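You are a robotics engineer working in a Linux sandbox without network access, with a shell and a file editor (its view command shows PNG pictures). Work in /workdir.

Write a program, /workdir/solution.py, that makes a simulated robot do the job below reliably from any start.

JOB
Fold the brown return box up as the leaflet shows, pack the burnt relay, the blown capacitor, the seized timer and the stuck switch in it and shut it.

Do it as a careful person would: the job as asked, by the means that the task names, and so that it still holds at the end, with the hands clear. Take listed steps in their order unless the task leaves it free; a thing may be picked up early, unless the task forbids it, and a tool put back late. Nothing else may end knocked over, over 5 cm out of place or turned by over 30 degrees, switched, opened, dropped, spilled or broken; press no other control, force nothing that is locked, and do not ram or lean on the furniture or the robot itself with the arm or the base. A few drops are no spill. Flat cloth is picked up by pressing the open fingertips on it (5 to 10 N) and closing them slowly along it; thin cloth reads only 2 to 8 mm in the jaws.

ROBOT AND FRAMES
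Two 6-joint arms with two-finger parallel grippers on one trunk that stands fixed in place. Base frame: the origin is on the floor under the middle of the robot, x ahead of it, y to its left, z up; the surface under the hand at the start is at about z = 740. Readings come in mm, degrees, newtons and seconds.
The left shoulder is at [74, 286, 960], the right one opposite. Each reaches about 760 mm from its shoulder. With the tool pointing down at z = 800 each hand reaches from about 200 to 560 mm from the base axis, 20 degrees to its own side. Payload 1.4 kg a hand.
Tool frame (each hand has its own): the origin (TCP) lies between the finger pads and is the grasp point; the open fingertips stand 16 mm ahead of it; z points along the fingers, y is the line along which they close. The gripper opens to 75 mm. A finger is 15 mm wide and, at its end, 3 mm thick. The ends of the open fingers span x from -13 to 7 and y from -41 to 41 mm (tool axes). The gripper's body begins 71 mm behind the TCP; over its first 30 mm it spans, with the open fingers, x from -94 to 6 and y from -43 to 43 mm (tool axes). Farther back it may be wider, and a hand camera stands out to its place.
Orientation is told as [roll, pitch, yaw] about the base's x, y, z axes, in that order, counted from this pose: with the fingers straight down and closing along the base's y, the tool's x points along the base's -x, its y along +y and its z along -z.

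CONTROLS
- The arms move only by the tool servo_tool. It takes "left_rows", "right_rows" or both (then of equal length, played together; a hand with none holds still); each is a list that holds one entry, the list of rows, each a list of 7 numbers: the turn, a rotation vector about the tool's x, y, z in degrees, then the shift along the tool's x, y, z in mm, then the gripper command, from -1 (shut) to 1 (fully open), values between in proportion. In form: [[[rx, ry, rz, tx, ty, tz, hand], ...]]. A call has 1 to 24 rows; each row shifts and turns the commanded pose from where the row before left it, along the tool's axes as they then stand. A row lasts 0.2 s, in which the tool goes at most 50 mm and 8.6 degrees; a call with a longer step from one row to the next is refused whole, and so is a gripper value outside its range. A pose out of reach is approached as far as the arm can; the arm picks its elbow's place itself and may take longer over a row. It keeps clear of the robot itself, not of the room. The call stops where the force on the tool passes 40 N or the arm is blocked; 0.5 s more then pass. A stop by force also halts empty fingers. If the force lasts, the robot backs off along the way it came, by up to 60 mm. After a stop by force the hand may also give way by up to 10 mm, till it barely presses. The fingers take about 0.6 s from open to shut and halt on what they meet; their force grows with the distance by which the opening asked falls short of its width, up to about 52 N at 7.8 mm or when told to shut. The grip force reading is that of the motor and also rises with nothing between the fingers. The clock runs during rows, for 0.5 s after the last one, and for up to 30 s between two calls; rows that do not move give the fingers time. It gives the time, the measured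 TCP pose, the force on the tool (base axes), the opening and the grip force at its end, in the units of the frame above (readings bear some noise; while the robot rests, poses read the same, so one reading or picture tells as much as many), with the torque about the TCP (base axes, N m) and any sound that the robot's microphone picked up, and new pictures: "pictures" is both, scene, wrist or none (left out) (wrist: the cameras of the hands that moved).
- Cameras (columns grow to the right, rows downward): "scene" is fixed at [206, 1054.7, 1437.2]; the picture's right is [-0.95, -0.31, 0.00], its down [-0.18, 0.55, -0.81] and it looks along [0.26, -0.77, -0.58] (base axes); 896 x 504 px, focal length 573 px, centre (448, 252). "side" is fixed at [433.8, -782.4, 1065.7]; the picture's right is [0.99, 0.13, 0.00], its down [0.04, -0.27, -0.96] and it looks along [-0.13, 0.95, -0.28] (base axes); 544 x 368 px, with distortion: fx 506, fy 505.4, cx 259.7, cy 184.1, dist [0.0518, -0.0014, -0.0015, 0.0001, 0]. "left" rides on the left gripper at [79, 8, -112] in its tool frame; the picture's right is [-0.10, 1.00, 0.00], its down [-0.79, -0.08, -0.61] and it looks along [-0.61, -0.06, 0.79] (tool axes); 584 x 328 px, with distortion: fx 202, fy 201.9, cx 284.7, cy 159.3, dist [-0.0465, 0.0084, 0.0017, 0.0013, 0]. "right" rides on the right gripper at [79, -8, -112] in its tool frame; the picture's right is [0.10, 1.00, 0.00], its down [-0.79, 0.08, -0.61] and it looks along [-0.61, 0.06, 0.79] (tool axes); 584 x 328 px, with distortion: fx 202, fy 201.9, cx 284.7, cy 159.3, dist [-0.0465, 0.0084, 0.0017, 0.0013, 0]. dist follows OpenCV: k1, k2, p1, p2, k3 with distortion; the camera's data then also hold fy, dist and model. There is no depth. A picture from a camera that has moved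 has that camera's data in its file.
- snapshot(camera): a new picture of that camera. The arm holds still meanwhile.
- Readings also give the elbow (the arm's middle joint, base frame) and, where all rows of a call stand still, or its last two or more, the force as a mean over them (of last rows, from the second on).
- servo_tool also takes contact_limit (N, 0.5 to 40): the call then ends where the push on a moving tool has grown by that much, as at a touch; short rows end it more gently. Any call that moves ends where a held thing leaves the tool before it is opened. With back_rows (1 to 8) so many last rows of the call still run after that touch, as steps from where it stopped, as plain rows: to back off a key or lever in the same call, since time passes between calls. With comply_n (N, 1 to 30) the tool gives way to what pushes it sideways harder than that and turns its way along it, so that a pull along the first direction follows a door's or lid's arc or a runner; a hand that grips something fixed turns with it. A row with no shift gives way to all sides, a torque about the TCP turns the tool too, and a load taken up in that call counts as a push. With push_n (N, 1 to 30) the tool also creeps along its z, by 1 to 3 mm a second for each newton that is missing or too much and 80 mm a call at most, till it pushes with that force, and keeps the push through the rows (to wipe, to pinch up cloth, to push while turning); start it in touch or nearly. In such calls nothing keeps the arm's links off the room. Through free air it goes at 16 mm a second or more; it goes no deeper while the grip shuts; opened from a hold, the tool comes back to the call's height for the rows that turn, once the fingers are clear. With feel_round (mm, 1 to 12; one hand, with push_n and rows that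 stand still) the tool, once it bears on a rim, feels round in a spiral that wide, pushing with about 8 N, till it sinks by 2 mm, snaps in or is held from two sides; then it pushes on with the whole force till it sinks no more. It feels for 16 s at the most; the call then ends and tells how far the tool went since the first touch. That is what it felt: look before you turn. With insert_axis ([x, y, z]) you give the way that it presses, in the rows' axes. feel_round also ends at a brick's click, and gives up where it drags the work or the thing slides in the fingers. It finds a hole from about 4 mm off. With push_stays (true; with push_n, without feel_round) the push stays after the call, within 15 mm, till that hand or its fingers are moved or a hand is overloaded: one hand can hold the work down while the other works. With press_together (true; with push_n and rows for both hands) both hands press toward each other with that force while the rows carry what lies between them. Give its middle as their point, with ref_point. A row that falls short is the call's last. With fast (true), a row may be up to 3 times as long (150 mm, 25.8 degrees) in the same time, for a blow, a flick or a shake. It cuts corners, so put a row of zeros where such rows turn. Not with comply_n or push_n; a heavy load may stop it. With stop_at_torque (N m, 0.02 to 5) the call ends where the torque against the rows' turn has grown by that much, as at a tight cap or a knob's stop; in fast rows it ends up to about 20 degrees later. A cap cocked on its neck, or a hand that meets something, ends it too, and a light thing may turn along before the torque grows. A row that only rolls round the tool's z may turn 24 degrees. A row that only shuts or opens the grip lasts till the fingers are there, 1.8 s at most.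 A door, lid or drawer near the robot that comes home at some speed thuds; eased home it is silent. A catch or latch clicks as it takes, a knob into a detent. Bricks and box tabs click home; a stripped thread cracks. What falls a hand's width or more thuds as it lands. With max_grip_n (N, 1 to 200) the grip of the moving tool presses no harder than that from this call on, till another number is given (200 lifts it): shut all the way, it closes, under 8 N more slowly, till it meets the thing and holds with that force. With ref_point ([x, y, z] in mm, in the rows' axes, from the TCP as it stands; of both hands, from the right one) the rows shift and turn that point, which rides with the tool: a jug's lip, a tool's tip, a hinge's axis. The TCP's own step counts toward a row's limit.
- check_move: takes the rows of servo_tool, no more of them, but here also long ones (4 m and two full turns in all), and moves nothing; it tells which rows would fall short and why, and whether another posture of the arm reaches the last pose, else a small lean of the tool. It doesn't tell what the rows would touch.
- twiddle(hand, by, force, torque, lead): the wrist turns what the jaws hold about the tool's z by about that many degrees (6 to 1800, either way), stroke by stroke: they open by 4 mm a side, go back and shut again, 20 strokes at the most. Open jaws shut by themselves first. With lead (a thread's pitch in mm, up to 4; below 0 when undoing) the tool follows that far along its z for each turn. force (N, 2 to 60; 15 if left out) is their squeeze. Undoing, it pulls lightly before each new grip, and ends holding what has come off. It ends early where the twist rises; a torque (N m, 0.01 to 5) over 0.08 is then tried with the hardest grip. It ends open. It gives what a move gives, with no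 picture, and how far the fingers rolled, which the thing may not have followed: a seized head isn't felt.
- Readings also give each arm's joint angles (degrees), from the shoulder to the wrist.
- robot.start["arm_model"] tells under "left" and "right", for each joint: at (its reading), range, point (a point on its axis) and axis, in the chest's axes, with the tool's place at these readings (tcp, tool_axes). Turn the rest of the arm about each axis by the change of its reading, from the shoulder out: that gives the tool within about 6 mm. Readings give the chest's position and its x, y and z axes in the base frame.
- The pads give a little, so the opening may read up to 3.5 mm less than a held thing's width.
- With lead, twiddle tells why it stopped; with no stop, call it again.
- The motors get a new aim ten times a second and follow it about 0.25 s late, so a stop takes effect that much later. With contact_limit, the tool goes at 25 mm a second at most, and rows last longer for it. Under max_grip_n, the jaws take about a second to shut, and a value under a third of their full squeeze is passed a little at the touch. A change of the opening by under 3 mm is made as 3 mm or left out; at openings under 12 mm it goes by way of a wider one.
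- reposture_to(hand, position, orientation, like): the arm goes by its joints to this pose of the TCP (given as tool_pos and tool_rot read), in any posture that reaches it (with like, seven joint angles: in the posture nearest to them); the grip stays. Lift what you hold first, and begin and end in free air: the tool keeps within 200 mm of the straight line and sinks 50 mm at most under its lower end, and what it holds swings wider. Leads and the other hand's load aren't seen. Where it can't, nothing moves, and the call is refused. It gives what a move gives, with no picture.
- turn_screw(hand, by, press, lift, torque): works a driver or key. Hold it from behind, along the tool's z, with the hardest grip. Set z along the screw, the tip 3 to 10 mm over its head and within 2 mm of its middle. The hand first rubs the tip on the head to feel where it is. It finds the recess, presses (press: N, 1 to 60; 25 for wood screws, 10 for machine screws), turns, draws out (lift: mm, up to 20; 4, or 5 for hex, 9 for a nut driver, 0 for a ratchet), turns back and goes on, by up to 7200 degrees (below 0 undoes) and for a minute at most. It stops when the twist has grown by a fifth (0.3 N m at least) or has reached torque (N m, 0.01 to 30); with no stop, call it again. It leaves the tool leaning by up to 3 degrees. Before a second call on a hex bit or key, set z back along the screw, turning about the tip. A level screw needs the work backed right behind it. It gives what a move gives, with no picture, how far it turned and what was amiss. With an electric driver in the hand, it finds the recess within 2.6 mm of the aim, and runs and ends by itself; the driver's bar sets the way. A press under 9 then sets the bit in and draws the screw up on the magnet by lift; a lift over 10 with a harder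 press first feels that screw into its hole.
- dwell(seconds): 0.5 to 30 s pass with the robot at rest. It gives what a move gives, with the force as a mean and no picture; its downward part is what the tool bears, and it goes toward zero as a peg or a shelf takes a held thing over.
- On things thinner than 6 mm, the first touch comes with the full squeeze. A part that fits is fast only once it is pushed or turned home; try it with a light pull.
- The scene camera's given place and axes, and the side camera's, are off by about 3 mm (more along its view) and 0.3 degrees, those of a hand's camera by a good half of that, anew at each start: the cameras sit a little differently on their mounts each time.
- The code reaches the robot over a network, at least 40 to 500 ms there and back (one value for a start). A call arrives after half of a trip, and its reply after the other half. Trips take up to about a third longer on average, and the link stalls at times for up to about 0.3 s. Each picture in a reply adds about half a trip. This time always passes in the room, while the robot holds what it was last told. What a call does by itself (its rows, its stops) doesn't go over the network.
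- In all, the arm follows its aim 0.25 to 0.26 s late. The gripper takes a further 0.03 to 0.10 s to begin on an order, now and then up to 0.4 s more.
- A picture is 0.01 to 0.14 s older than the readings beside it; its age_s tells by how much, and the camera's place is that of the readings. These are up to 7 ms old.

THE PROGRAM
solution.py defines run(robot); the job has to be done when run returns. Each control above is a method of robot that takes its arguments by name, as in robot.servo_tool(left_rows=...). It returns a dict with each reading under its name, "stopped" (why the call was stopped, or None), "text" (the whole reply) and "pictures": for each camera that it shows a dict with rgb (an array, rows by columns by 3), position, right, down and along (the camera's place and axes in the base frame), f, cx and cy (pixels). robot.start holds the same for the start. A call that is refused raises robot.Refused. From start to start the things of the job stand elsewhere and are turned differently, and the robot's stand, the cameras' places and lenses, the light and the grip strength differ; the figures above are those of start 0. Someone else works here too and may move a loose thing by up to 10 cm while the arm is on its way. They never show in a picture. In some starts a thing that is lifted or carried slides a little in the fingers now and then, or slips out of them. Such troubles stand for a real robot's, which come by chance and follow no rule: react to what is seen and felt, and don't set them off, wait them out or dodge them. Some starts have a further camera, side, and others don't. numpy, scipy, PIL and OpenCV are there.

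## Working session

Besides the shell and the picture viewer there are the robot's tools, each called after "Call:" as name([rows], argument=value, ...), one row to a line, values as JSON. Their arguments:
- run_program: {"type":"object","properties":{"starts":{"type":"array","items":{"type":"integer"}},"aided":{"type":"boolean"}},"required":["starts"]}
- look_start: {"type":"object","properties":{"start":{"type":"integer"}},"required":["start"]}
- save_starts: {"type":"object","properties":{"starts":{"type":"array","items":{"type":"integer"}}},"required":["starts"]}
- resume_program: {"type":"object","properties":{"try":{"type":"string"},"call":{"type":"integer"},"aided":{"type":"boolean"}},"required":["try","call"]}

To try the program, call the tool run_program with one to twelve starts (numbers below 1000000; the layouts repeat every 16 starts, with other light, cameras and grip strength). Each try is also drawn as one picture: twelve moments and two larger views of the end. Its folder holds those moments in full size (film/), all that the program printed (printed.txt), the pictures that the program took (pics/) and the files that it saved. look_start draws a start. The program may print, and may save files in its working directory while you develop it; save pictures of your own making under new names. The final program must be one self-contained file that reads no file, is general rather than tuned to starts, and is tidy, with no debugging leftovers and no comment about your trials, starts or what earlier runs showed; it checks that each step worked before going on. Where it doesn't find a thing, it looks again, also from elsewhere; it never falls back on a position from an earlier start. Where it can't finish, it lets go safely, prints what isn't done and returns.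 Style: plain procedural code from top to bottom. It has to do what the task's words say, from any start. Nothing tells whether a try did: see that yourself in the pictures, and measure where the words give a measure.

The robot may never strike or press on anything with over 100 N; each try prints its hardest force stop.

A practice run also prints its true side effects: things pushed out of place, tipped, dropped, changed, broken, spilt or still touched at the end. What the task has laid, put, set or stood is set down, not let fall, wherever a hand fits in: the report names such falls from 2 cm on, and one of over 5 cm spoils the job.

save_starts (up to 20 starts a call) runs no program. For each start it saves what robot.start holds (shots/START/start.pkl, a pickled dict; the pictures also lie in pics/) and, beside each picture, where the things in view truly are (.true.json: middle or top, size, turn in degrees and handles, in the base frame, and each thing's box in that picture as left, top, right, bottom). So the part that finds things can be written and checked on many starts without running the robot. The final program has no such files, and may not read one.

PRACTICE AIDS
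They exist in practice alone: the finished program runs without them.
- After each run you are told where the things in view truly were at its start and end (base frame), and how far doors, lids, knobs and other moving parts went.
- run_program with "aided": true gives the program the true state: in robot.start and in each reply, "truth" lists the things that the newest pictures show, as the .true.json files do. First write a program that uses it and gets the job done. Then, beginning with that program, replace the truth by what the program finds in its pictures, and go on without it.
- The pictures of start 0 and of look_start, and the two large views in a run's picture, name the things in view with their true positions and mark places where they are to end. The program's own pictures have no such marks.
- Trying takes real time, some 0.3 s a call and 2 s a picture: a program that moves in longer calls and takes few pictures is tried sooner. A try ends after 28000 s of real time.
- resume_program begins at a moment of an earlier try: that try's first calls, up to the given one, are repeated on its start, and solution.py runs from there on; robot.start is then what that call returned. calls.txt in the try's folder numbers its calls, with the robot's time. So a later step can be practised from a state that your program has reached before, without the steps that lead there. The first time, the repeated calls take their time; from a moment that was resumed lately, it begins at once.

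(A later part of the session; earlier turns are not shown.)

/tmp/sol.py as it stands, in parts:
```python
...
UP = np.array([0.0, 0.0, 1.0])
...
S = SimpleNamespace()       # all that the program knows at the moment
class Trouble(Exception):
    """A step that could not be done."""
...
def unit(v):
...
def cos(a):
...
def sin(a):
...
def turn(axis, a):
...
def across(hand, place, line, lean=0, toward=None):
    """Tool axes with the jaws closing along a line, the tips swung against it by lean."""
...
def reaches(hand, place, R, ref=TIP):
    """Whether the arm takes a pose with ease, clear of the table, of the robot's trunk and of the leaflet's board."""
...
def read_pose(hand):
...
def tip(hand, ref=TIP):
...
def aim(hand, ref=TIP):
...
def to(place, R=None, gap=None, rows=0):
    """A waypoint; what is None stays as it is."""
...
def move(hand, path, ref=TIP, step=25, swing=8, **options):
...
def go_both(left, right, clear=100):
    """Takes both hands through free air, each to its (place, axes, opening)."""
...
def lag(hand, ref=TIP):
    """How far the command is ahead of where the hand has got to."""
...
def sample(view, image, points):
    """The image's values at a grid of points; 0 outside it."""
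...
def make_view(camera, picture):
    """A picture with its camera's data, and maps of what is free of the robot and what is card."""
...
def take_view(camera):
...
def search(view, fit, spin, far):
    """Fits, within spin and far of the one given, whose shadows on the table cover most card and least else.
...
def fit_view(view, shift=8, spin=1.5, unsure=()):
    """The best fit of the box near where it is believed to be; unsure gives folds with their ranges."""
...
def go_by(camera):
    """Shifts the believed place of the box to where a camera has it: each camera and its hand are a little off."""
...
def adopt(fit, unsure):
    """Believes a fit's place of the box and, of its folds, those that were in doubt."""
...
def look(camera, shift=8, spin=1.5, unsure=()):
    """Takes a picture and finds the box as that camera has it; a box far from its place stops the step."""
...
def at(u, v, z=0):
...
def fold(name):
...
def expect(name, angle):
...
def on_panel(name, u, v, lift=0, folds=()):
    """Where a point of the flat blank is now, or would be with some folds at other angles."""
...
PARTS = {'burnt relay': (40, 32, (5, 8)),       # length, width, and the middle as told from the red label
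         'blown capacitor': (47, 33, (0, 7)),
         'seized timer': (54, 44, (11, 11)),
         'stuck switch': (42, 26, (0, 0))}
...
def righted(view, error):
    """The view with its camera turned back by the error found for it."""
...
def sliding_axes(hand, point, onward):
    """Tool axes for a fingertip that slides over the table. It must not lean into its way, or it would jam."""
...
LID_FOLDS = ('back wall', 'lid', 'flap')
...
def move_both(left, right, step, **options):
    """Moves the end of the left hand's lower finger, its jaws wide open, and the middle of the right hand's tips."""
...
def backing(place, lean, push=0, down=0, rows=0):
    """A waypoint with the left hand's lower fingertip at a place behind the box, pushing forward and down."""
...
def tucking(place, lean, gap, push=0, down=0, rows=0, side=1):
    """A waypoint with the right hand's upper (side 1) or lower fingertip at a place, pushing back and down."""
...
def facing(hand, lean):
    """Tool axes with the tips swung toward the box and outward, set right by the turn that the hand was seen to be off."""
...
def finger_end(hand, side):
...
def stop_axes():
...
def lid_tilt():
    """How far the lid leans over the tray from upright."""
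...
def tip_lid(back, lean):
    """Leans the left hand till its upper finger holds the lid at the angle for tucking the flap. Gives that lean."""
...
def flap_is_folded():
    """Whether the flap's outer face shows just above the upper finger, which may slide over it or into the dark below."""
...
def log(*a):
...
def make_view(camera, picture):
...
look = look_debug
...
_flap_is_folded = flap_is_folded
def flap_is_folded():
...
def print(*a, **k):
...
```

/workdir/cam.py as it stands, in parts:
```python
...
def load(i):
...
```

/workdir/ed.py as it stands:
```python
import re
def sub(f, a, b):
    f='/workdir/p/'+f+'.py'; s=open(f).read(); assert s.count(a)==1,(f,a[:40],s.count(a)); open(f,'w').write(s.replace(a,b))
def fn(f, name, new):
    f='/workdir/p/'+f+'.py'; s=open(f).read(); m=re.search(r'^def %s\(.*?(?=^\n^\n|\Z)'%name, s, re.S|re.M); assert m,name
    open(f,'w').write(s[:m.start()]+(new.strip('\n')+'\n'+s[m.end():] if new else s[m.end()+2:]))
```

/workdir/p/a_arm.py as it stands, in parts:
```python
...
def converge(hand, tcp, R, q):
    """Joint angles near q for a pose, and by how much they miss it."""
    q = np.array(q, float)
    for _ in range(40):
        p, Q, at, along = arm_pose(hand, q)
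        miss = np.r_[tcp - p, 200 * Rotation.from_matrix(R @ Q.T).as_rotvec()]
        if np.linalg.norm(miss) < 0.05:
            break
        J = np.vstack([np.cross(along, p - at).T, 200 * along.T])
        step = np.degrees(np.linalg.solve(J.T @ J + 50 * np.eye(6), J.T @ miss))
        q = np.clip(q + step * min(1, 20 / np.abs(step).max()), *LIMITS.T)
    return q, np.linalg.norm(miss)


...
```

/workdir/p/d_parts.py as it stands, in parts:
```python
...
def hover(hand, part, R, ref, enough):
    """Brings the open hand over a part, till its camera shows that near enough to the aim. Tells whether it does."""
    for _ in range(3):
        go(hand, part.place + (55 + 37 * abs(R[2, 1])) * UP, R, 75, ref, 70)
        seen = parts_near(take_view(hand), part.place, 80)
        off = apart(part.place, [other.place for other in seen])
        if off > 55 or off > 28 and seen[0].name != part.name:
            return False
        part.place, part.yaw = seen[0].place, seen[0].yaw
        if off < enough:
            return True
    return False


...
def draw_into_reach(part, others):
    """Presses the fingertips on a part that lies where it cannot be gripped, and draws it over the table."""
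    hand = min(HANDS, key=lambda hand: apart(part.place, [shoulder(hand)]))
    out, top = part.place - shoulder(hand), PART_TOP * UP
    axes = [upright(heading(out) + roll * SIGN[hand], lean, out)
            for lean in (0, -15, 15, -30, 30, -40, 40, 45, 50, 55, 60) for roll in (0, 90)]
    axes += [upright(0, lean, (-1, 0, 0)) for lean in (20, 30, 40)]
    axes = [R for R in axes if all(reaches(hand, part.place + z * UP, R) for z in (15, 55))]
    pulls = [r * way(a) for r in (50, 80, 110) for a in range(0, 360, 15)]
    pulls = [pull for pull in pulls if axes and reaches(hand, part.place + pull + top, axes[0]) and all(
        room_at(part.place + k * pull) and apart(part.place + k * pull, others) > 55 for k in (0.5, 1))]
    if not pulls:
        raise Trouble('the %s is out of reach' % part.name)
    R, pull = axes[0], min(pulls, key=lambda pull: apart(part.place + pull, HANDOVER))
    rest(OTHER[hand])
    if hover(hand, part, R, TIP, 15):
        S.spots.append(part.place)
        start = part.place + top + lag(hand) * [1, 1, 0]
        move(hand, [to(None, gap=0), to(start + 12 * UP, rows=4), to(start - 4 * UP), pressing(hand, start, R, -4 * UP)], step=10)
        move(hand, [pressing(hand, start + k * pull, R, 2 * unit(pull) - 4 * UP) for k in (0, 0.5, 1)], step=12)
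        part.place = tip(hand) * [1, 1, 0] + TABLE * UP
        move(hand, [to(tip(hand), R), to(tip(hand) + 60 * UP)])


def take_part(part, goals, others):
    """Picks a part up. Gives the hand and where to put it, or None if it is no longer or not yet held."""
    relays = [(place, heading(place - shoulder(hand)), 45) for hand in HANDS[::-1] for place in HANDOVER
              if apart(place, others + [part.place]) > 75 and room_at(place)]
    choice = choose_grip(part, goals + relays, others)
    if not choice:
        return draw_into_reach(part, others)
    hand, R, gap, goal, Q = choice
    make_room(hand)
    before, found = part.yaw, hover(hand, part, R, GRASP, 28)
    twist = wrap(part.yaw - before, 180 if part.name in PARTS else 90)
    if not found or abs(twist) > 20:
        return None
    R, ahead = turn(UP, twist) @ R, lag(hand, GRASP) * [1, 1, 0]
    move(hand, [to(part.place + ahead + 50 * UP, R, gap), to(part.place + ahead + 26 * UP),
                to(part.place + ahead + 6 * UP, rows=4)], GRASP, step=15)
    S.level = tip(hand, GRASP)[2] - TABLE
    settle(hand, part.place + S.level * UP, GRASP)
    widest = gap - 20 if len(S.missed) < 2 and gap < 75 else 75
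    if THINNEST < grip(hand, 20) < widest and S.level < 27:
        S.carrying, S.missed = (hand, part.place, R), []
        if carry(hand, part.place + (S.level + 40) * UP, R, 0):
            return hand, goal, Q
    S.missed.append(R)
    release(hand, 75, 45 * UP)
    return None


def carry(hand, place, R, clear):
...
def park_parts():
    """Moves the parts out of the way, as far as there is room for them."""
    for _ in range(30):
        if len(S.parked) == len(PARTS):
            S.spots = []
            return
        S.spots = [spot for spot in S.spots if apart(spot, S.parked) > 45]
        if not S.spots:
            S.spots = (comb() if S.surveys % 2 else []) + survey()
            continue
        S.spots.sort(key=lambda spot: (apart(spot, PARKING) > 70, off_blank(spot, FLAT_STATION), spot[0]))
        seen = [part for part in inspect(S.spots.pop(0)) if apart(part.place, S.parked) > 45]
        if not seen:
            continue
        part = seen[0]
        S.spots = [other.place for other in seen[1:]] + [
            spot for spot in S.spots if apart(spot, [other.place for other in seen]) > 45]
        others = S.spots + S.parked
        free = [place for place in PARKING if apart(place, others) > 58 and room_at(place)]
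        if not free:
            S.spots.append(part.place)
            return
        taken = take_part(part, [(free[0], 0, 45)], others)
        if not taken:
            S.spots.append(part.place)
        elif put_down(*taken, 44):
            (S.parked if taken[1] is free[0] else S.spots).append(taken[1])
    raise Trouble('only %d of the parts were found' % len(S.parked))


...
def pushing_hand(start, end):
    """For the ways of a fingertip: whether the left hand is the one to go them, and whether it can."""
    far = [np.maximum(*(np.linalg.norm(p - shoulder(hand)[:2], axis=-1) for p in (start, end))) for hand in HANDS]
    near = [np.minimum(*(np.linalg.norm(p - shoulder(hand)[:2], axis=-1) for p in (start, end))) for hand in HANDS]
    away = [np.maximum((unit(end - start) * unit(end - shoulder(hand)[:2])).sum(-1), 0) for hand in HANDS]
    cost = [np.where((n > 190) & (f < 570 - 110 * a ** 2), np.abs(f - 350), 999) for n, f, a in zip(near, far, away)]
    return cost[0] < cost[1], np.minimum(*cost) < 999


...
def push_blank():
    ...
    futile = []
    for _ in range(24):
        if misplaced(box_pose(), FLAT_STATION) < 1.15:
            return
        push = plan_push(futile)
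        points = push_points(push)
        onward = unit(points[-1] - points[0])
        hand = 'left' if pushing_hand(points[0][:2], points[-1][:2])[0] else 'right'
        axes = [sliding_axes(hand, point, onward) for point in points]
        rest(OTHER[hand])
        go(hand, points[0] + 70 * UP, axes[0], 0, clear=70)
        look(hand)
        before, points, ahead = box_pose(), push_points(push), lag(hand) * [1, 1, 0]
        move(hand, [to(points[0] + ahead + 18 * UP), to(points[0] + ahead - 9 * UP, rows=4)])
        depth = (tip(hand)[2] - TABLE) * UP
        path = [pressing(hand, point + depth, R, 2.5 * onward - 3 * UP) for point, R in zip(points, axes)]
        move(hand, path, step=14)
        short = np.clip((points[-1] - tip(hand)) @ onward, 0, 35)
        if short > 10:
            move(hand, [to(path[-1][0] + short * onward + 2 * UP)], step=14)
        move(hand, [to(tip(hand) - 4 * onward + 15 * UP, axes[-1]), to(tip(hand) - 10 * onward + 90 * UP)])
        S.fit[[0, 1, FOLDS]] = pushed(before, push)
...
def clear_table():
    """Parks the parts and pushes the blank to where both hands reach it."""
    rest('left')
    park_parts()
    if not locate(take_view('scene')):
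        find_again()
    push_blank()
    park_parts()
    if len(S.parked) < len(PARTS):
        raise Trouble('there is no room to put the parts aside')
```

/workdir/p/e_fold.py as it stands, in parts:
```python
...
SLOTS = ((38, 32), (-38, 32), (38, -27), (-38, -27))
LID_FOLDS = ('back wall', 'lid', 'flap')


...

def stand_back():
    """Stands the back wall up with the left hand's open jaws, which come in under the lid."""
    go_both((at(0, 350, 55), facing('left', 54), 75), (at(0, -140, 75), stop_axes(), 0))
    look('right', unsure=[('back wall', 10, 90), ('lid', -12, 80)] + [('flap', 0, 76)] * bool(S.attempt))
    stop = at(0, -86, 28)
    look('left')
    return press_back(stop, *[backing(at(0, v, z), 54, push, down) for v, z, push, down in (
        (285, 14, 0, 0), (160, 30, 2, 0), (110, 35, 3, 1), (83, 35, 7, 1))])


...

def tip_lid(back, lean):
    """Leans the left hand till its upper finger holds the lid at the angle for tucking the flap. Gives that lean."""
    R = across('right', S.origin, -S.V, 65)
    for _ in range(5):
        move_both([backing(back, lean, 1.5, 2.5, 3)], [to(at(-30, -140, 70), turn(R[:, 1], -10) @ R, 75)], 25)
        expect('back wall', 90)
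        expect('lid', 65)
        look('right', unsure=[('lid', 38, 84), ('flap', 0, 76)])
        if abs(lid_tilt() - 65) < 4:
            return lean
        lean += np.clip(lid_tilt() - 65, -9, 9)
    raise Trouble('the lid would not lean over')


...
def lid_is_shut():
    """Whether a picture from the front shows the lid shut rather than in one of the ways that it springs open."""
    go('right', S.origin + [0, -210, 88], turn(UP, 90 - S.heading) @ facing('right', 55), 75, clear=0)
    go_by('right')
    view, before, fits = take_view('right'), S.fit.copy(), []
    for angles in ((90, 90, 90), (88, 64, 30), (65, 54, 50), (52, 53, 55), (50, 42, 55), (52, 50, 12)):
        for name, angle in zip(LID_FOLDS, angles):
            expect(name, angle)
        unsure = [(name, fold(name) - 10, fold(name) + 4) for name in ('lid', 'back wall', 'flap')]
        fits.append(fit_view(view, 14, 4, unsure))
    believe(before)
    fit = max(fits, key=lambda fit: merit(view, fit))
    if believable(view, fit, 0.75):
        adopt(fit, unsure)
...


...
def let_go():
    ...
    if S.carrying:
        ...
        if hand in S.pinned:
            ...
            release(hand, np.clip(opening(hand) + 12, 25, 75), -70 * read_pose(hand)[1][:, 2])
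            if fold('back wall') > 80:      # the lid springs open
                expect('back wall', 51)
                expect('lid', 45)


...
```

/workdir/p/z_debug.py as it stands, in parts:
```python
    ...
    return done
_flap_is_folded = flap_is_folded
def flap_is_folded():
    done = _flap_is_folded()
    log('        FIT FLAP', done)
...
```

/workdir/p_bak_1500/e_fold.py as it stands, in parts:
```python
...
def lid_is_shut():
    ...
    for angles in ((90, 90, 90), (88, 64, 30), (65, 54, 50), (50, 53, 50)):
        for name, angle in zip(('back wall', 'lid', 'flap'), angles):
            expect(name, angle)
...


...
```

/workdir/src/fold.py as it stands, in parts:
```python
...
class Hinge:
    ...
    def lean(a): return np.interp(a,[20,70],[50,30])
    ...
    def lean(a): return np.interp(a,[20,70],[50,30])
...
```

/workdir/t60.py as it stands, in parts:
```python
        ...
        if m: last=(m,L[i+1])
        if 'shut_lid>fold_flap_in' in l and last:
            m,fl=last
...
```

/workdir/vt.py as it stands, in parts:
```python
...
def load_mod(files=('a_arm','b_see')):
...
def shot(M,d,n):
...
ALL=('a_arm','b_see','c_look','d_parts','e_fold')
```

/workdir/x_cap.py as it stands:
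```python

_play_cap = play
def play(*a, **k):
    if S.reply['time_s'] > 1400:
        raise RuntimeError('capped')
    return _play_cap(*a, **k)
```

```bash
cd /workdir && rm -rf p_bak_1850 && cp -r p p_bak_1850 && cat > e8.py <<'EOF'
from ed import *
sub('d_parts', '''    """Brings the open hand over a part, till its camera shows that near enough to the aim. Tells whether it does."""''',
 '''    """Brings the open hand over a part, till its camera shows that near enough to the aim. Tells whether to go on.

    The trunk may hide the part from there, so at every third miss the look from farther off has to do."""''')
sub('d_parts', '''seen[0].name != part.name:
            return False
''', '''seen[0].name != part.name:
            S.missed.append(R)
            return len(S.missed) % 3 == 0
''')
sub('d_parts', '''        start = part.place + top + lag(hand) * [1, 1, 0]
''', '''        S.missed.append(R)
        starts = [part.place - behind * unit(pull) for behind in (0, 8, 16, 24)[:1 + min(len(S.missed), 3)]]
        start = [part.place, *(place for place in starts if reaches(hand, place + 15 * UP, R))][-1]
        start = start + top + lag(hand) * [1, 1, 0]
''')
sub('d_parts', "for behind in (0, 8, 16, 24)[:1 + min(len(S.missed), 3)]]", "for behind in (8, 16, 24)[:1 + (len(S.missed) - 1) % 3]]")
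sub('d_parts', "widest = gap - 20 if", "widest = gap - 16 if")
sub('d_parts', '''    for _ in range(30):
        if len(S.parked) == len(PARTS):
            S.spots = []
            return
        S.spots = [spot''', '''    for _ in range(40):
        if len(S.parked) == len(PARTS):
            break
        S.spots = [spot''')
sub('d_parts', '''    raise Trouble('only %d of the parts were found' % len(S.parked))
''', '''    if len(S.parked) < len(PARTS):
        raise Trouble('only %d of the parts could be put aside' % len(S.parked))
    S.spots = []
''')
sub('d_parts', '''    cost = [np.where((n > 190) & (f < 570 - 110 * a ** 2), np.abs(f - 350), 999) for n, f, a in zip(near, far, away)]''',
 '''    cost = [np.abs(f - 350) + 999 * ((n < 190) | (f > 570 - 110 * a ** 2)) for n, f, a in zip(near, far, away)]''')
sub('d_parts', '''        axes = [sliding_axes(hand, point, onward) for point in points]
''', '''        try:
            axes = [sliding_axes(hand, point, onward) for point in points]
        except Trouble:
            futile.append(push[:2])
            continue
''')

sub('e_fold', '''    go_both((at(0, 350, 55), facing('left', 54), 75), (at(0, -140, 75), stop_axes(), 0))
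''', '''    go_both((at(0, 350, 55), facing('left', 54), 75), (at(0, -140, 75), stop_axes(), 0))
    if 'lid' in S.changed:
        expect_lid_sprung()
''')
sub('e_fold', '''def stand_back():
''', '''def expect_lid_sprung():
    expect('back wall', 51)
    expect('lid', 45)


def stand_back():
''')
sub('e_fold', '''            if fold('back wall') > 80:      # the lid springs open
                expect('back wall', 51)
                expect('lid', 45)
''', '''            if fold('back wall') > 75:
                expect_lid_sprung()
''')
fn('e_fold', 'tip_lid', '''def tip_lid(back, lean):
    """Leans the left hand till its upper finger holds the lid at the angle for tucking the flap. Gives that lean."""
    R = across('right', S.origin, -S.V, 65)
    for enough in (4, 4, 4, 6, 9):
        move_both([backing(back, lean, 1.5, 2.5, 3)], [to(at(-30, -140, 70), turn(R[:, 1], -10) @ R, 75)], 25)
        expect('back wall', 90)
        expect('lid', 65)
        look('right', unsure=[('lid', 38, 84), ('flap', 0, 76), ('back wall', 80, 92)])
        if abs(lid_tilt() - 63) < enough:
            return lean
        lean += np.clip(lid_tilt() - 63, -9, 9)
    raise Trouble('the lid would not lean over')
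''')
fn('e_fold', 'fold_flap_in', '''def flap_edge_error():
    """How much higher than believed the flap's edge is: there its lit face borders on the dark inside of the box."""
    view, heights = righted(take_view('right'), S.askew['right']), np.arange(-18, 19)
    nearer = np.sign(S.U @ (view.position - tip('right')))
    edge = np.array([on_panel('flap', nearer * u, 324, -1.5) for u in range(12, 42, 2)])
    light = np.median(sample(view, view.card * view.colour.mean(2), edge + heights[:, None, None] * UP), axis=1)
    return heights[1 + np.argmax(light[2:] - light[:-2])]


def fold_flap_in(back, lean):
    """The right hand's upper finger folds the flap in till its lower one meets the front wall. Tells whether it did."""
    touch, away, ahead = on_panel('flap', 0, 283.7 + 31, -1.5), 14 * UP - 12 * S.V, lag('right')
    move('right', [tucking(touch + ahead + share * away, 75, 60) for share in (2.5, 1.2)], step=12)
    higher = flap_edge_error() * UP
    move('right', [tucking(touch + higher + lag('right'), 75, 60)], step=12)
    for share, push in ((0.3, 1.5), (0.6, 3), (0.85, 6), (1, 11)):
        folds = {'lid': fold('lid') + 3 * share, 'flap': fold('flap') + share * (102 - fold('flap'))}
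        place = on_panel('flap', 0, 283.7 + 31, -1.5, folds) + higher
        move_both([backing(back, lean, max(push, 2), 2.5, 3)], [tucking(place, 75, 60, push, 0.7, 3)], 12)
    folded = flap_is_folded()
    if not folded:
        move_both([backing(back, lean, 1.5, 2.5, 4)], [tucking(touch + higher - 30 * S.V, 75, 60, rows=4)], 15)
    return folded
''')
sub('e_fold', "LID_FOLDS = ('back wall', 'lid', 'flap')\n", "")
sub('e_fold', "zip(LID_FOLDS, angles)", "zip(('back wall', 'lid', 'flap'), angles)")
EOF
PYTHONPATH=/workdir python3 e8.py && cat > t62.py <<'EOF'
import re,glob,sys,numpy as np
from vt import *
M=load_mod(ALL); S=M.S
def touch(bw,lid,fl,r=40):
    a=bw; v=81.5+48.9*M.cos(a); z=48.9*M.sin(a); a+=lid; v+=153.3*M.cos(a); z+=153.3*M.sin(a); a+=fl
    return np.array([v+r*M.cos(a), z+r*M.sin(a)])
part=int(sys.argv[1])
for d in sorted(glob.glob('runs/075*'))[part::2]:
    L=open(d+'/log.txt').read().split('\n'); last=None
    for i,l in enumerate(L):
        m=re.match(r'(\d+) +tip_lid>look right TRUE (.*)',l)
        if m: last=m
        if 'shut_lid>fold_flap_in' in l and last:
            m=last
            T={k:float(v) for k,v in re.findall(r'(\w+)=(-?\d+)',m[2])}
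            if not all(k in T for k in ('BW','LID','FL')): continue
            out=[]
            for uns in ([('lid',38,84),('flap',0,76)],[('lid',38,84),('flap',0,76),('back wall',80,92)]):
                view,_=shot(M,d.split("/")[-1],int(m[1])); M.go_by('right')
                fit=M.fit_view(view,8,1.5,uns); M.adopt(fit,uns); S.askew['right']=S.fit[3:6].copy()
                M.take_view=lambda c: view
                e=touch(M.fold('back wall'),M.fold('lid'),M.fold('flap'))-touch(T['BW'],T['LID'],T['FL'])
                out.append('%3.0f %3.0f %3.0f e(%3.0f,%3.0f) z%2.0f edge %3d'%(M.fold('back wall'),M.fold('lid'),M.fold('flap'),*e,fit[2]-740,M.flap_edge_error()))
            print(d[-3:],m[1],'T %2.0f %2.0f %2.0f'%(T['BW'],T['LID'],T['FL']),' | '.join(out),flush=True)
        m=re.match(r'(\d+) +flap_is_folded>\S+ right TRUE (.*)',l)
        if m:
            view,_=shot(M,d.split("/")[-1],int(m[1]))
            nearer = S.U * np.sign(S.U @ (view.position - M.tip('right')))
            pr=[np.median(M.sample(view, view.card * (view.colour.mean(2) > 0.2), (M.finger_end('right', S.V) + h * M.UP + np.outer(np.arange(12, 42, 2), nearer))[None])) > 0.6 for h in range(-24,36,2)]
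            print(d[-3:],m[1],'   strip',''.join('#' if p else '.' for p in pr[:12])+'|'+''.join('#' if p else '.' for p in pr[12:]),re.findall(r'(?:FL|LID|BW)=\d+',m[2]),flush=True)
EOF
(timeout 200 python3 t62.py 0 > /tmp/t60a.txt 2>&1 &) ; timeout 200 python3 t62.py 1 > /tmp/t60b.txt 2>&1; sleep 8; cat /tmp/t60a.txt /tmp/t60b.txt | sort
```

```text
226 462 T 90 61 55  90  65  52 e( -4,-10) z 4 edge   8 |  86  66  53 e(  2, -1) z 4 edge  -1
226 468    strip ........####|############...... ['BW=90', 'FL=93', 'LID=62']
226 489 T 90 58 60  90  62  57 e( -5, -9) z 4 edge   8 |  85  63  58 e(  3,  0) z 4 edge  -1
226 495    strip ........####|###########....... ['FL=90', 'BW=90', 'LID=61']
227 508 T 89 66 56  90  66  58 e( -1, -4) z 5 edge   6 |  87  67  58 e(  3,  2) z 5 edge   0
227 514    strip ....########|#####............. ['FL=67', 'BW=88', 'LID=70']
227 561 T 84 68 55  90  62  56 e( -5, -1) z 3 edge   6 |  86  64  56 e(  1,  5) z 3 edge  -1
227 567    strip ......######|#####............. ['BW=85', 'FL=68', 'LID=71']
227 611 T 84 70 57  90  65  65 e( -3, -7) z 4 edge   7 |  88  66  65 e(  1, -2) z 4 edge   2
227 617    strip ...#########|#####............. ['BW=85', 'FL=68', 'LID=74']
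229 566 T 90 60 58  90  62  63 e( -0, -9) z-5 edge   2 |  88  63  63 e(  2, -7) z-5 edge   0
229 572    strip ........####|############...... ['BW=90', 'FL=96', 'LID=60']
231 678 T 84 69 55  90  65  57 e( -6, -7) z 5 edge   8 |  82  70  57 e(  4,  1) z 4 edge   0
231 684    strip .........###|#############..... ['BW=85', 'FL=82', 'LID=71']
231 692 T 85 72 54  90  67  62 e( -1, -3) z 4 edge   9 |  85  69  61 e(  5,  4) z 4 edge   0
231 698    strip .....#######|############...... ['FL=88', 'BW=85', 'LID=74']
238 443 T 90 65 51  90  67  54 e( -0, -7) z-2 edge   5 |  87  68  54 e(  3, -2) z-2 edge   0
238 449    strip ....########|#########......... ['BW=89', 'FL=91', 'LID=67']
240 428 T 91 64 64  90  66  65 e(  1, -3) z 5 edge   6 |  87  67  65 e(  4,  2) z 5 edge   0
240 434    strip .........###|###############... ['FL=100', 'LID=64', 'BW=91']
250 445 T 90 68 50  90  68  51 e(  0, -0) z 0 edge  -3 |  91  68  51 e( -1, -2) z 0 edge  -1
250 451    strip #..#########|##########........ ['FL=95', 'BW=86', 'LID=77']
250 463 T 84 69 52  90  64  58 e( -4, -6) z 3 edge   7 |  85  67  58 e(  3,  1) z 3 edge  -1
250 469    strip .......#####|#############..... ['BW=85', 'FL=99', 'LID=71']
251 450 T 90 63 51  90  65  54 e( -1, -8) z-1 edge   4 |  87  66  53 e(  3, -3) z-2 edge  -1
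251 456    strip .....#######|##########........ ['FL=91', 'BW=90', 'LID=64']
251 477 T 90 62 60  90  65  62 e( -2,-11) z-0 edge   6 |  86  67  62 e(  3, -5) z-1 edge   0
251 483    strip ........####|############...... ['FL=93', 'BW=90', 'LID=62']
253 475 T 85 68 53  90  68  56 e( -7,-15) z-1 edge  13 |  83  70  56 e(  3, -2) z-1 edge   0
253 481    strip ............|.................. ['BW=90', 'FL=54', 'LID=58']
253 512    strip ............|.................. ['BW=83', 'FL=54', 'LID=64']
253 535 T 85 71 58  90  68  50 e( -9, -1) z-3 edge   3 |  86  71  51 e( -4,  2) z-3 edge  -1
253 541    strip ............|.................. ['BW=84', 'FL=58', 'LID=65']
255 472 T 90 66 53  90  67  54 e( -1, -5) z 0 edge   6 |  87  68  54 e(  3,  1) z 0 edge   0
255 478    strip ........####|##############.... ['BW=90', 'FL=98', 'LID=65']
255 499 T 90 63 58  90  66  58 e( -2, -9) z 1 edge   6 |  87  67  58 e(  2, -2) z 1 edge   0
255 505    strip .........###|##############.... ['BW=90', 'FL=97', 'LID=63']
```

```bash
cd /workdir && cat > e9.py <<'EOF'
from ed import *
import re
s=open('/workdir/p/e_fold.py').read()
s=re.sub(r'def flap_edge_error\(\):.*?\n\n\n','',s,flags=re.S,count=1)
s=re.sub(r'def flap_is_folded\(\):.*?\n\n\n','',s,flags=re.S,count=1)
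open('/workdir/p/e_fold.py','w').write(s)
fn('e_fold', 'fold_flap_in', '''def finger_on_flap():
    """How far from its crease the upper finger bears on the flap, and how tall the flap looks from the front.

    The finger may have missed it, either over the crease or below the edge, where the box is dark inside."""
    view, heights = take_view('right'), np.arange(-24, 37)
    nearer = Rotation.from_rotvec(np.radians(S.askew['right'])).apply(S.U * np.sign(S.U @ (view.position - tip('right'))))
    strips = finger_end('right', S.V) + heights[:, None, None] * UP + np.outer(np.arange(12, 42, 2), nearer)
    lit = np.median(sample(view, view.card * (view.colour.mean(2) > 0.2), strips), axis=1) > 0.6
    if not lit[heights == 1].any():
        return 0 if lit[(heights > -10) & (heights < 1)].any() else 45, 0
    crease, edge = min([*heights[~lit & (heights > 1)], 37]), max([*heights[~lit & (heights < 1)], -25])
    return 40 * crease / (crease - edge), crease - edge


def push_flap(back, lean, shift, share, push):
    folds = {'lid': fold('lid') + 3 * share, 'flap': fold('flap') + share * (102 - fold('flap'))}
    place = on_panel('flap', 0, 283.7 + 32, -1.5, folds) + shift
    move_both([backing(back, lean, max(push, 2), 2.5, 3)], [tucking(place, 75, 60, push, 0.7, 3)], 12)


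def fold_flap_in(back, lean):
    """The right hand's upper finger folds the flap in till its lower one meets the front wall. Tells whether it did.

    Borne too near its crease, the flap would not fold but take the lid down with it."""
    touch, ahead, shift = on_panel('flap', 0, 283.7 + 32, -1.5), lag('right'), np.zeros(3)
    outward = unit(touch - on_panel('flap', 0, 283.7, -1.5))
    for left in (3, 2, 1, 0):
        move('right', [tucking(touch + shift + ahead + k * (14 * UP - 12 * S.V), 75, 60) for k in (2, 0)], step=12)
        push_flap(back, lean, shift, 0.3, 1.5)
        lever = finger_on_flap()[0]
        if 24 < lever < 40 or not left:
            break
        shift += outward * np.clip(31 - lever, -7, 8)
        move('right', [tucking(finger_end('right', S.V) - 25 * S.V, 75, 60)], step=12)
    for share, push in ((0.6, 3), (0.85, 6), (1, 11)):
        push_flap(back, lean, shift, share, push)
    folded = finger_on_flap()[1] > 29
    if not folded:
        move_both([backing(back, lean, 1.5, 2.5, 4)], [tucking(touch + shift - 30 * S.V, 75, 60, rows=4)], 15)
    return folded
''')
sub('z_debug', '''_flap_is_folded = flap_is_folded
def flap_is_folded():
    done = _flap_is_folded()''', '''_finger_on_flap = finger_on_flap
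def finger_on_flap():
    done = _finger_on_flap()''')
EOF
PYTHONPATH=/workdir python3 e9.py && cat > t63.py <<'EOF'
import re,glob,sys,json,cv2,numpy as np
from vt import *
M=load_mod(ALL); S=M.S
for d in sorted(glob.glob('runs/075*')):
    L=open(d+'/log.txt').read().split('\n'); last=None
    fs=sorted(glob.glob(d+'/pics/*_right.png')); J=[json.load(open(f[:-3]+'json')) for f in fs]
    for i,l in enumerate(L):
        m=re.match(r'(\d+) +flap_is_folded>\S+ right TRUE (.*)',l)
        if m:
            view,_=shot(M,d.split("/")[-1],int(m[1]))
            M.take_view=lambda c: view
            end=M.finger_on_flap()
            k=[j for j in range(len(J)) if np.abs(np.array(J[j]['position'])-view.position).max()<0.15][-1]
            C=np.array([view.right,view.down,view.along]); p,R=M.read_pose('right'); out=[]
            keep=M.read_pose
            for j in range(k-4,k):
                pic={a:(np.array(b) if isinstance(b,list) else b) for a,b in J[j].items()}; pic['rgb']=cv2.imread(fs[j])[...,::-1]
                T=np.array([pic['right'],pic['down'],pic['along']]).T@C
                M.read_pose=lambda h: (pic['position']+T@(p-view.position),T@R) if h=='right' else keep(h)
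                v2=M.make_view('right',pic); M.take_view=lambda c: v2
                out.append('%2.0f/%2.0f'%M.finger_on_flap())
            M.read_pose=keep
            seq=[re.search(r'FL=(\d+)',x) for x in L[i-6:i] if 'fold_flap_in>move_both' in x]
            print(d[-3:],m[1],*out,'| end %2.0f/%2.0f'%end,[s and int(s[1]) for s in seq],flush=True)
EOF
python3 t63.py; grep -n "flap_is_folded" *.py p/*.py | grep -v "^t[0-9]\|^e[0-9]\|solution"
```

```text
226 468 26/23 28/31 29/33 29/33 | end 29/33 [73, 87, 94, 93]
226 495 25/22 27/28 27/31 27/30 | end 27/30 [74, 86, 90, 90]
227 514 19/19 12/24 11/25 11/28 | end 10/27 [60, 60, 62, 67]
227 567 21/17 17/21 16/23 16/23 | end 16/23 [61, 64, 68, 68]
227 617 14/23 14/26 12/29 12/29 | end 12/29 [60, 62, 66, 68]
229 572 30/20 30/25 31/31 32/33 | end 32/33 [64, 73, 90, 96]
231 684 28/20 28/29 27/31 28/32 | end 28/32 [61, 75, 81, 82]
231 698 22/24 21/31 21/38 22/39 | end 22/39 [62, 73, 85, 88]
238 449 16/20 19/28 20/34 21/35 | end 21/35 [58, 73, 88, 91]
240 434 29/29 31/34 31/36 30/37 | end 30/37 [83, 94, 100, 100]
250 451 21/21 19/29 21/37 22/39 | end 22/39 [53, 65, 85, 95]
250 469 31/22 30/29 30/35 30/36 | end 29/37 [66, 80, 95, 99]
251 456 21/19 22/27 22/34 23/35 | end 23/35 [59, 73, 89, 91]
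251 483 27/22 28/27 28/33 28/33 | end 28/33 [68, 79, 92, 93]
253 481 45/ 0 45/ 0 45/ 0 45/ 0 | end 45/ 0 [54, 54, 54, 54]
253 512 45/ 0 45/ 0 45/ 0 45/ 0 | end 45/ 0 [54, 54, 54, 54]
253 541 45/ 0 45/ 0 45/ 0 45/ 0 | end 45/ 0 [58, 58, 58, 58]
253 612 12/24 14/26 13/35 13/37 | end 13/37 [58, 60, 76, 82]
253 663 17/26 16/33 16/37 16/38 | end 16/38 [63, 72, 85, 87]
255 478 28/23 28/29 29/34 29/36 | end 29/36 [69, 80, 94, 98]
255 505 29/22 30/29 32/33 32/34 | end 32/34 [69, 83, 94, 97]
mock2.py:56:M.look=look; M.flap_is_folded=lambda:True
mock3.py:56:M.look=look; M.flap_is_folded=lambda:True
mock3.py:73:M.flap_is_folded=fif
x_fault.py:18:_fif, _lis, _pib = flap_is_folded, lid_is_shut, parts_in_box
x_fault.py:19:def flap_is_folded():
```

```bash
cd /workdir && cat > e10.py <<'EOF'
from ed import *
sub('e_fold', "fold('lid') + 3 * share", "fold('lid') + 2 * share")
fn('e_fold', 'fold_flap_in', '''def fold_flap_in(back, lean):
    """The right hand's upper finger folds the flap in till its lower one meets the front wall. Tells whether it did.

    Pushed too near its crease, the flap would not fold but take the lid down with it."""
    touch, ahead = on_panel('flap', 0, 283.7 + 32, -1.5), lag('right')
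    outward, near, far = unit(touch - on_panel('flap', 0, 283.7, -1.5)), -7, 19
    for least in (23, 22, 19, 15, 10):
        middle = (near + far) / 2
        move('right', [tucking(touch + middle * outward + ahead + k * (14 * UP - 12 * S.V), 75, 60) for k in (2, 0)], step=12)
        push_flap(back, lean, middle * outward, 0.3, 1.5)
        lever = finger_on_flap()[0]
        if least < lever <= 40:
            for share, push in ((0.6, 3), (0.85, 6), (1, 11)):
                push_flap(back, lean, middle * outward, share, push)
            if finger_on_flap()[1] > 28:
                return True
        move_both([backing(back, lean, 1.5, 2.5, 4)], [tucking(touch + middle * outward - 28 * S.V, 75, 60, rows=4)], 15)
        if least < lever <= 40:
            break
        near, far = (near, middle) if lever > 40 else (middle, far)
    return False
''')
EOF
PYTHONPATH=/workdir python3 e10.py; sed -n 50,90p mock3.py; cat x_fault.py
```

```text
                if 'release' in names: s.w[h]=0; s.held=None
        s.t+=0.8+0.2*len(a.get('left_rows',a.get('right_rows'))[0]); return s.reply('click, click' if 'seat_tabs' in names else 'time_s')
R=Mock()
def take_view(c): S.robot.snapshot(camera=c); return None
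M.take_view=take_view; M.make_view=lambda *a:None; M.upright_view=lambda v:v; M.righted=lambda v,e:v
def look(c,*a,**k): take_view(c)
M.look=look; M.flap_is_folded=lambda:True
M.lid_is_shut=lambda:M.move('right',[M.tucking(M.at(0,-190,120),55,75)])
first=[1]
def locate(view,*a):
    f=S.fit.copy()
    if first: f[[0,1,6]]=BOX; first.pop()
    M.believe(f); return True
M.locate=locate
M.spot_parts=lambda v,e:[p[0].copy() for p in parts.values()]
M.parts_near=lambda v,place,far=130,h=0:sorted([types.SimpleNamespace(name=n,place=p[0].copy(),yaw=p[1],size=M.PARTS[n][:2]) for n,p in parts.items() if np.abs(p[0]-place)[:2].max()<far],key=lambda p:np.linalg.norm(p.place-place))
print('layout',L,BOX,len(parts))

cnt={'f':0,'l':0,'loc':0}
def fif():
    cnt['f']+=1
    if cnt['f']==1: M.expect('flap',49)
    return cnt['f']>1
M.flap_is_folded=fif
def lis():
    cnt['l']+=1
    M.go('right', S.origin + [0, -210, 88], M.turn(M.UP, 90 - S.heading) @ M.facing('right', 55), 75, clear=0)
    return cnt['l']>2
M.lid_is_shut=lis
_loc=M.locate
def loc(view,*a):
    if M.fold('back wall')>20:
        cnt['loc']+=1
        if cnt['loc']<8: return False
    return _loc(view,*a)
M.locate=loc
_cl=M.clear_table
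def ct():
    print('comb',M.comb()[:1]); 
    for x, y in ((335, -265), (335, -50), (550, -50), (550, -265), (335, 160), (500, 160)): M.inspect(np.array([x,y,740.]))
    _cl()

_play_cap = play
def play(*a, **k):
    if S.reply['time_s'] > 1700:
        raise RuntimeError('capped')
    return _play_cap(*a, **k)
_begin2 = begin
def begin(robot):
    _begin2(robot)
    D.kind = ['none', 'flap', 'flap', 'shut', 'flap', 'pack'][int(abs(sum(robot.start['left_tool_pos']) + sum(robot.start['right_tool_pos'])) * 10) % 6]
    print('fault', D.kind)
def once(kind):
    hit = D.kind == kind
    if hit:
        D.kind = 'none'
        log('        INJECT', kind)
    return hit
_fif, _lis, _pib = flap_is_folded, lid_is_shut, parts_in_box
def flap_is_folded():
    return _fif() and not once('flap')
def lid_is_shut():
    return _lis() and not once('shut')
def parts_in_box():
    if once('pack'):
        raise Trouble('injected')
    return _pib()
```

```bash
cd /workdir && cat > e11.py <<'EOF'
from ed import *
fn('e_fold', 'fold_flap_in', '''def leave_flap(back, lean):
    move_both([backing(back, lean, 1.5, 2.5, 4)], [tucking(on_panel('flap', 0, 324) - 28 * S.V, 75, 60, rows=4)], 15)


def meet_flap(back, lean):
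    """Sets the right hand's upper finger on the flap, near its edge. Gives the shift that this took, or None.

    Pushed too near its crease, the flap would not fold but take the lid down with it."""
    touch, ahead = on_panel('flap', 0, 283.7 + 32, -1.5), lag('right')
    outward, near, far = unit(touch - on_panel('flap', 0, 283.7, -1.5)), -7, 19
    for least in (23, 22, 19, 15, 10):
        middle = (near + far) / 2
        shift = middle * outward
        move('right', [tucking(touch + shift + ahead + k * (14 * UP - 12 * S.V), 75, 60) for k in (2, 0)], step=12)
        push_flap(back, lean, shift, 0.3, 1.5)
        lever = finger_on_flap()[0]
        if least < lever <= 40:
            return shift
        leave_flap(back, lean)
        near, far = (near, middle) if lever > 40 else (middle, far)
    return None


def fold_flap_in(back, lean):
    """The right hand's upper finger folds the flap in till its lower one meets the front wall. Tells whether it did."""
    shift = meet_flap(back, lean)
    if shift is not None:
        for share, push in ((0.6, 3), (0.85, 6), (1, 11)):
            push_flap(back, lean, shift, share, push)
        if finger_on_flap()[1] > 28:
            return True
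        leave_flap(back, lean)
    return False
''')
EOF
PYTHONPATH=/workdir python3 e11.py; sed -i 's/M.flap_is_folded=lambda:True/M.finger_on_flap=lambda:(30,33)/' mock2.py mock3.py; sed -i 's/    return cnt\[.f.\]>1/    return [(45,0),(15,20),(30,20),(30,20),(30,33)][min(cnt["f"]-1,4)]/; s/M.flap_is_folded=fif/M.finger_on_flap=fif/' mock3.py
python3 build.py out=/tmp/sol.py tries=4; (python3 mock2.py 1 soft 2>&1 | tail -3 | cut -c1-300) & python3 mock3.py 3 soft 2>&1 | tail -8 | cut -c1-300; wait; python3 mock2.py 9 soft 2>&1 | tail -2 | cut -c1-300; python3 -m pyflakes /tmp/sol.py 2>&1 | head
```

```text
2324 lines
layout 3 [396. 269.  18.] 4
comb [array([ 365., -216.,  740.])]
   MOCK 401 ['slide', 'rest', 'go', 'move', 'play'] left 1 (0, 'e0 body233 board464', array([35., 59., 33., 73., 86., 34.]), array([467., -27., 905.]))
Trouble when trying to shut the lid: the lid does not stay shut.
The box is folded, packed and shut.
0:0/0s 1:0/142s 2:76/55s 3:102/53s 4:128/114s 5:188/114s 6:248/30s 7:263/30s 8:278/29s 9:293/29s 10:308/111s 11:362/14s 12:371/56s 13:400/59s 14:430/46s 15:453/21s 16:463/88s 17:514/208s  real 22
time 1200.9000000000026 calls 623 pics 117 {'f': 8, 'l': 3, 'loc': 8}
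The box is folded, packed and shut.
0:0/0s 1:0/208s 2:104/54s 3:130/53s 4:156/115s 5:216/113s 6:276/30s 7:291/29s 8:306/29s 9:321/29s 10:336/111s 11:390/14s 12:399/56s 13:428/59s 14:458/46s 15:481/21s 16:491/84s 17:542/53s  real 27
time 1105.4000000000024 calls 569 pics 110 pushes 8
0:0/0s 1:0/139s 2:68/54s 3:94/53s 4:120/115s 5:180/114s 6:240/30s 7:255/29s 8:270/29s 9:285/29s 10:300/111s 11:354/14s 12:363/56s 13:392/59s 14:422/46s 15:445/21s 16:455/84s 17:506/53s  real 17
time 1037.5000000000018 calls 533 pics 97 pushes 2
python3.13: No module named pyflakes
```

```bash
cd /workdir && rm -rf p_bak_1855 && cp -r p p_bak_1855 && python3 build.py tries=4 extra=x_cap.py pics=move_both && df -h /workdir | tail -1 && du -sh runs
```

```text
2330 lines
/dev/vda        252G  9.8G   72G  13% /
8.2G	runs
```

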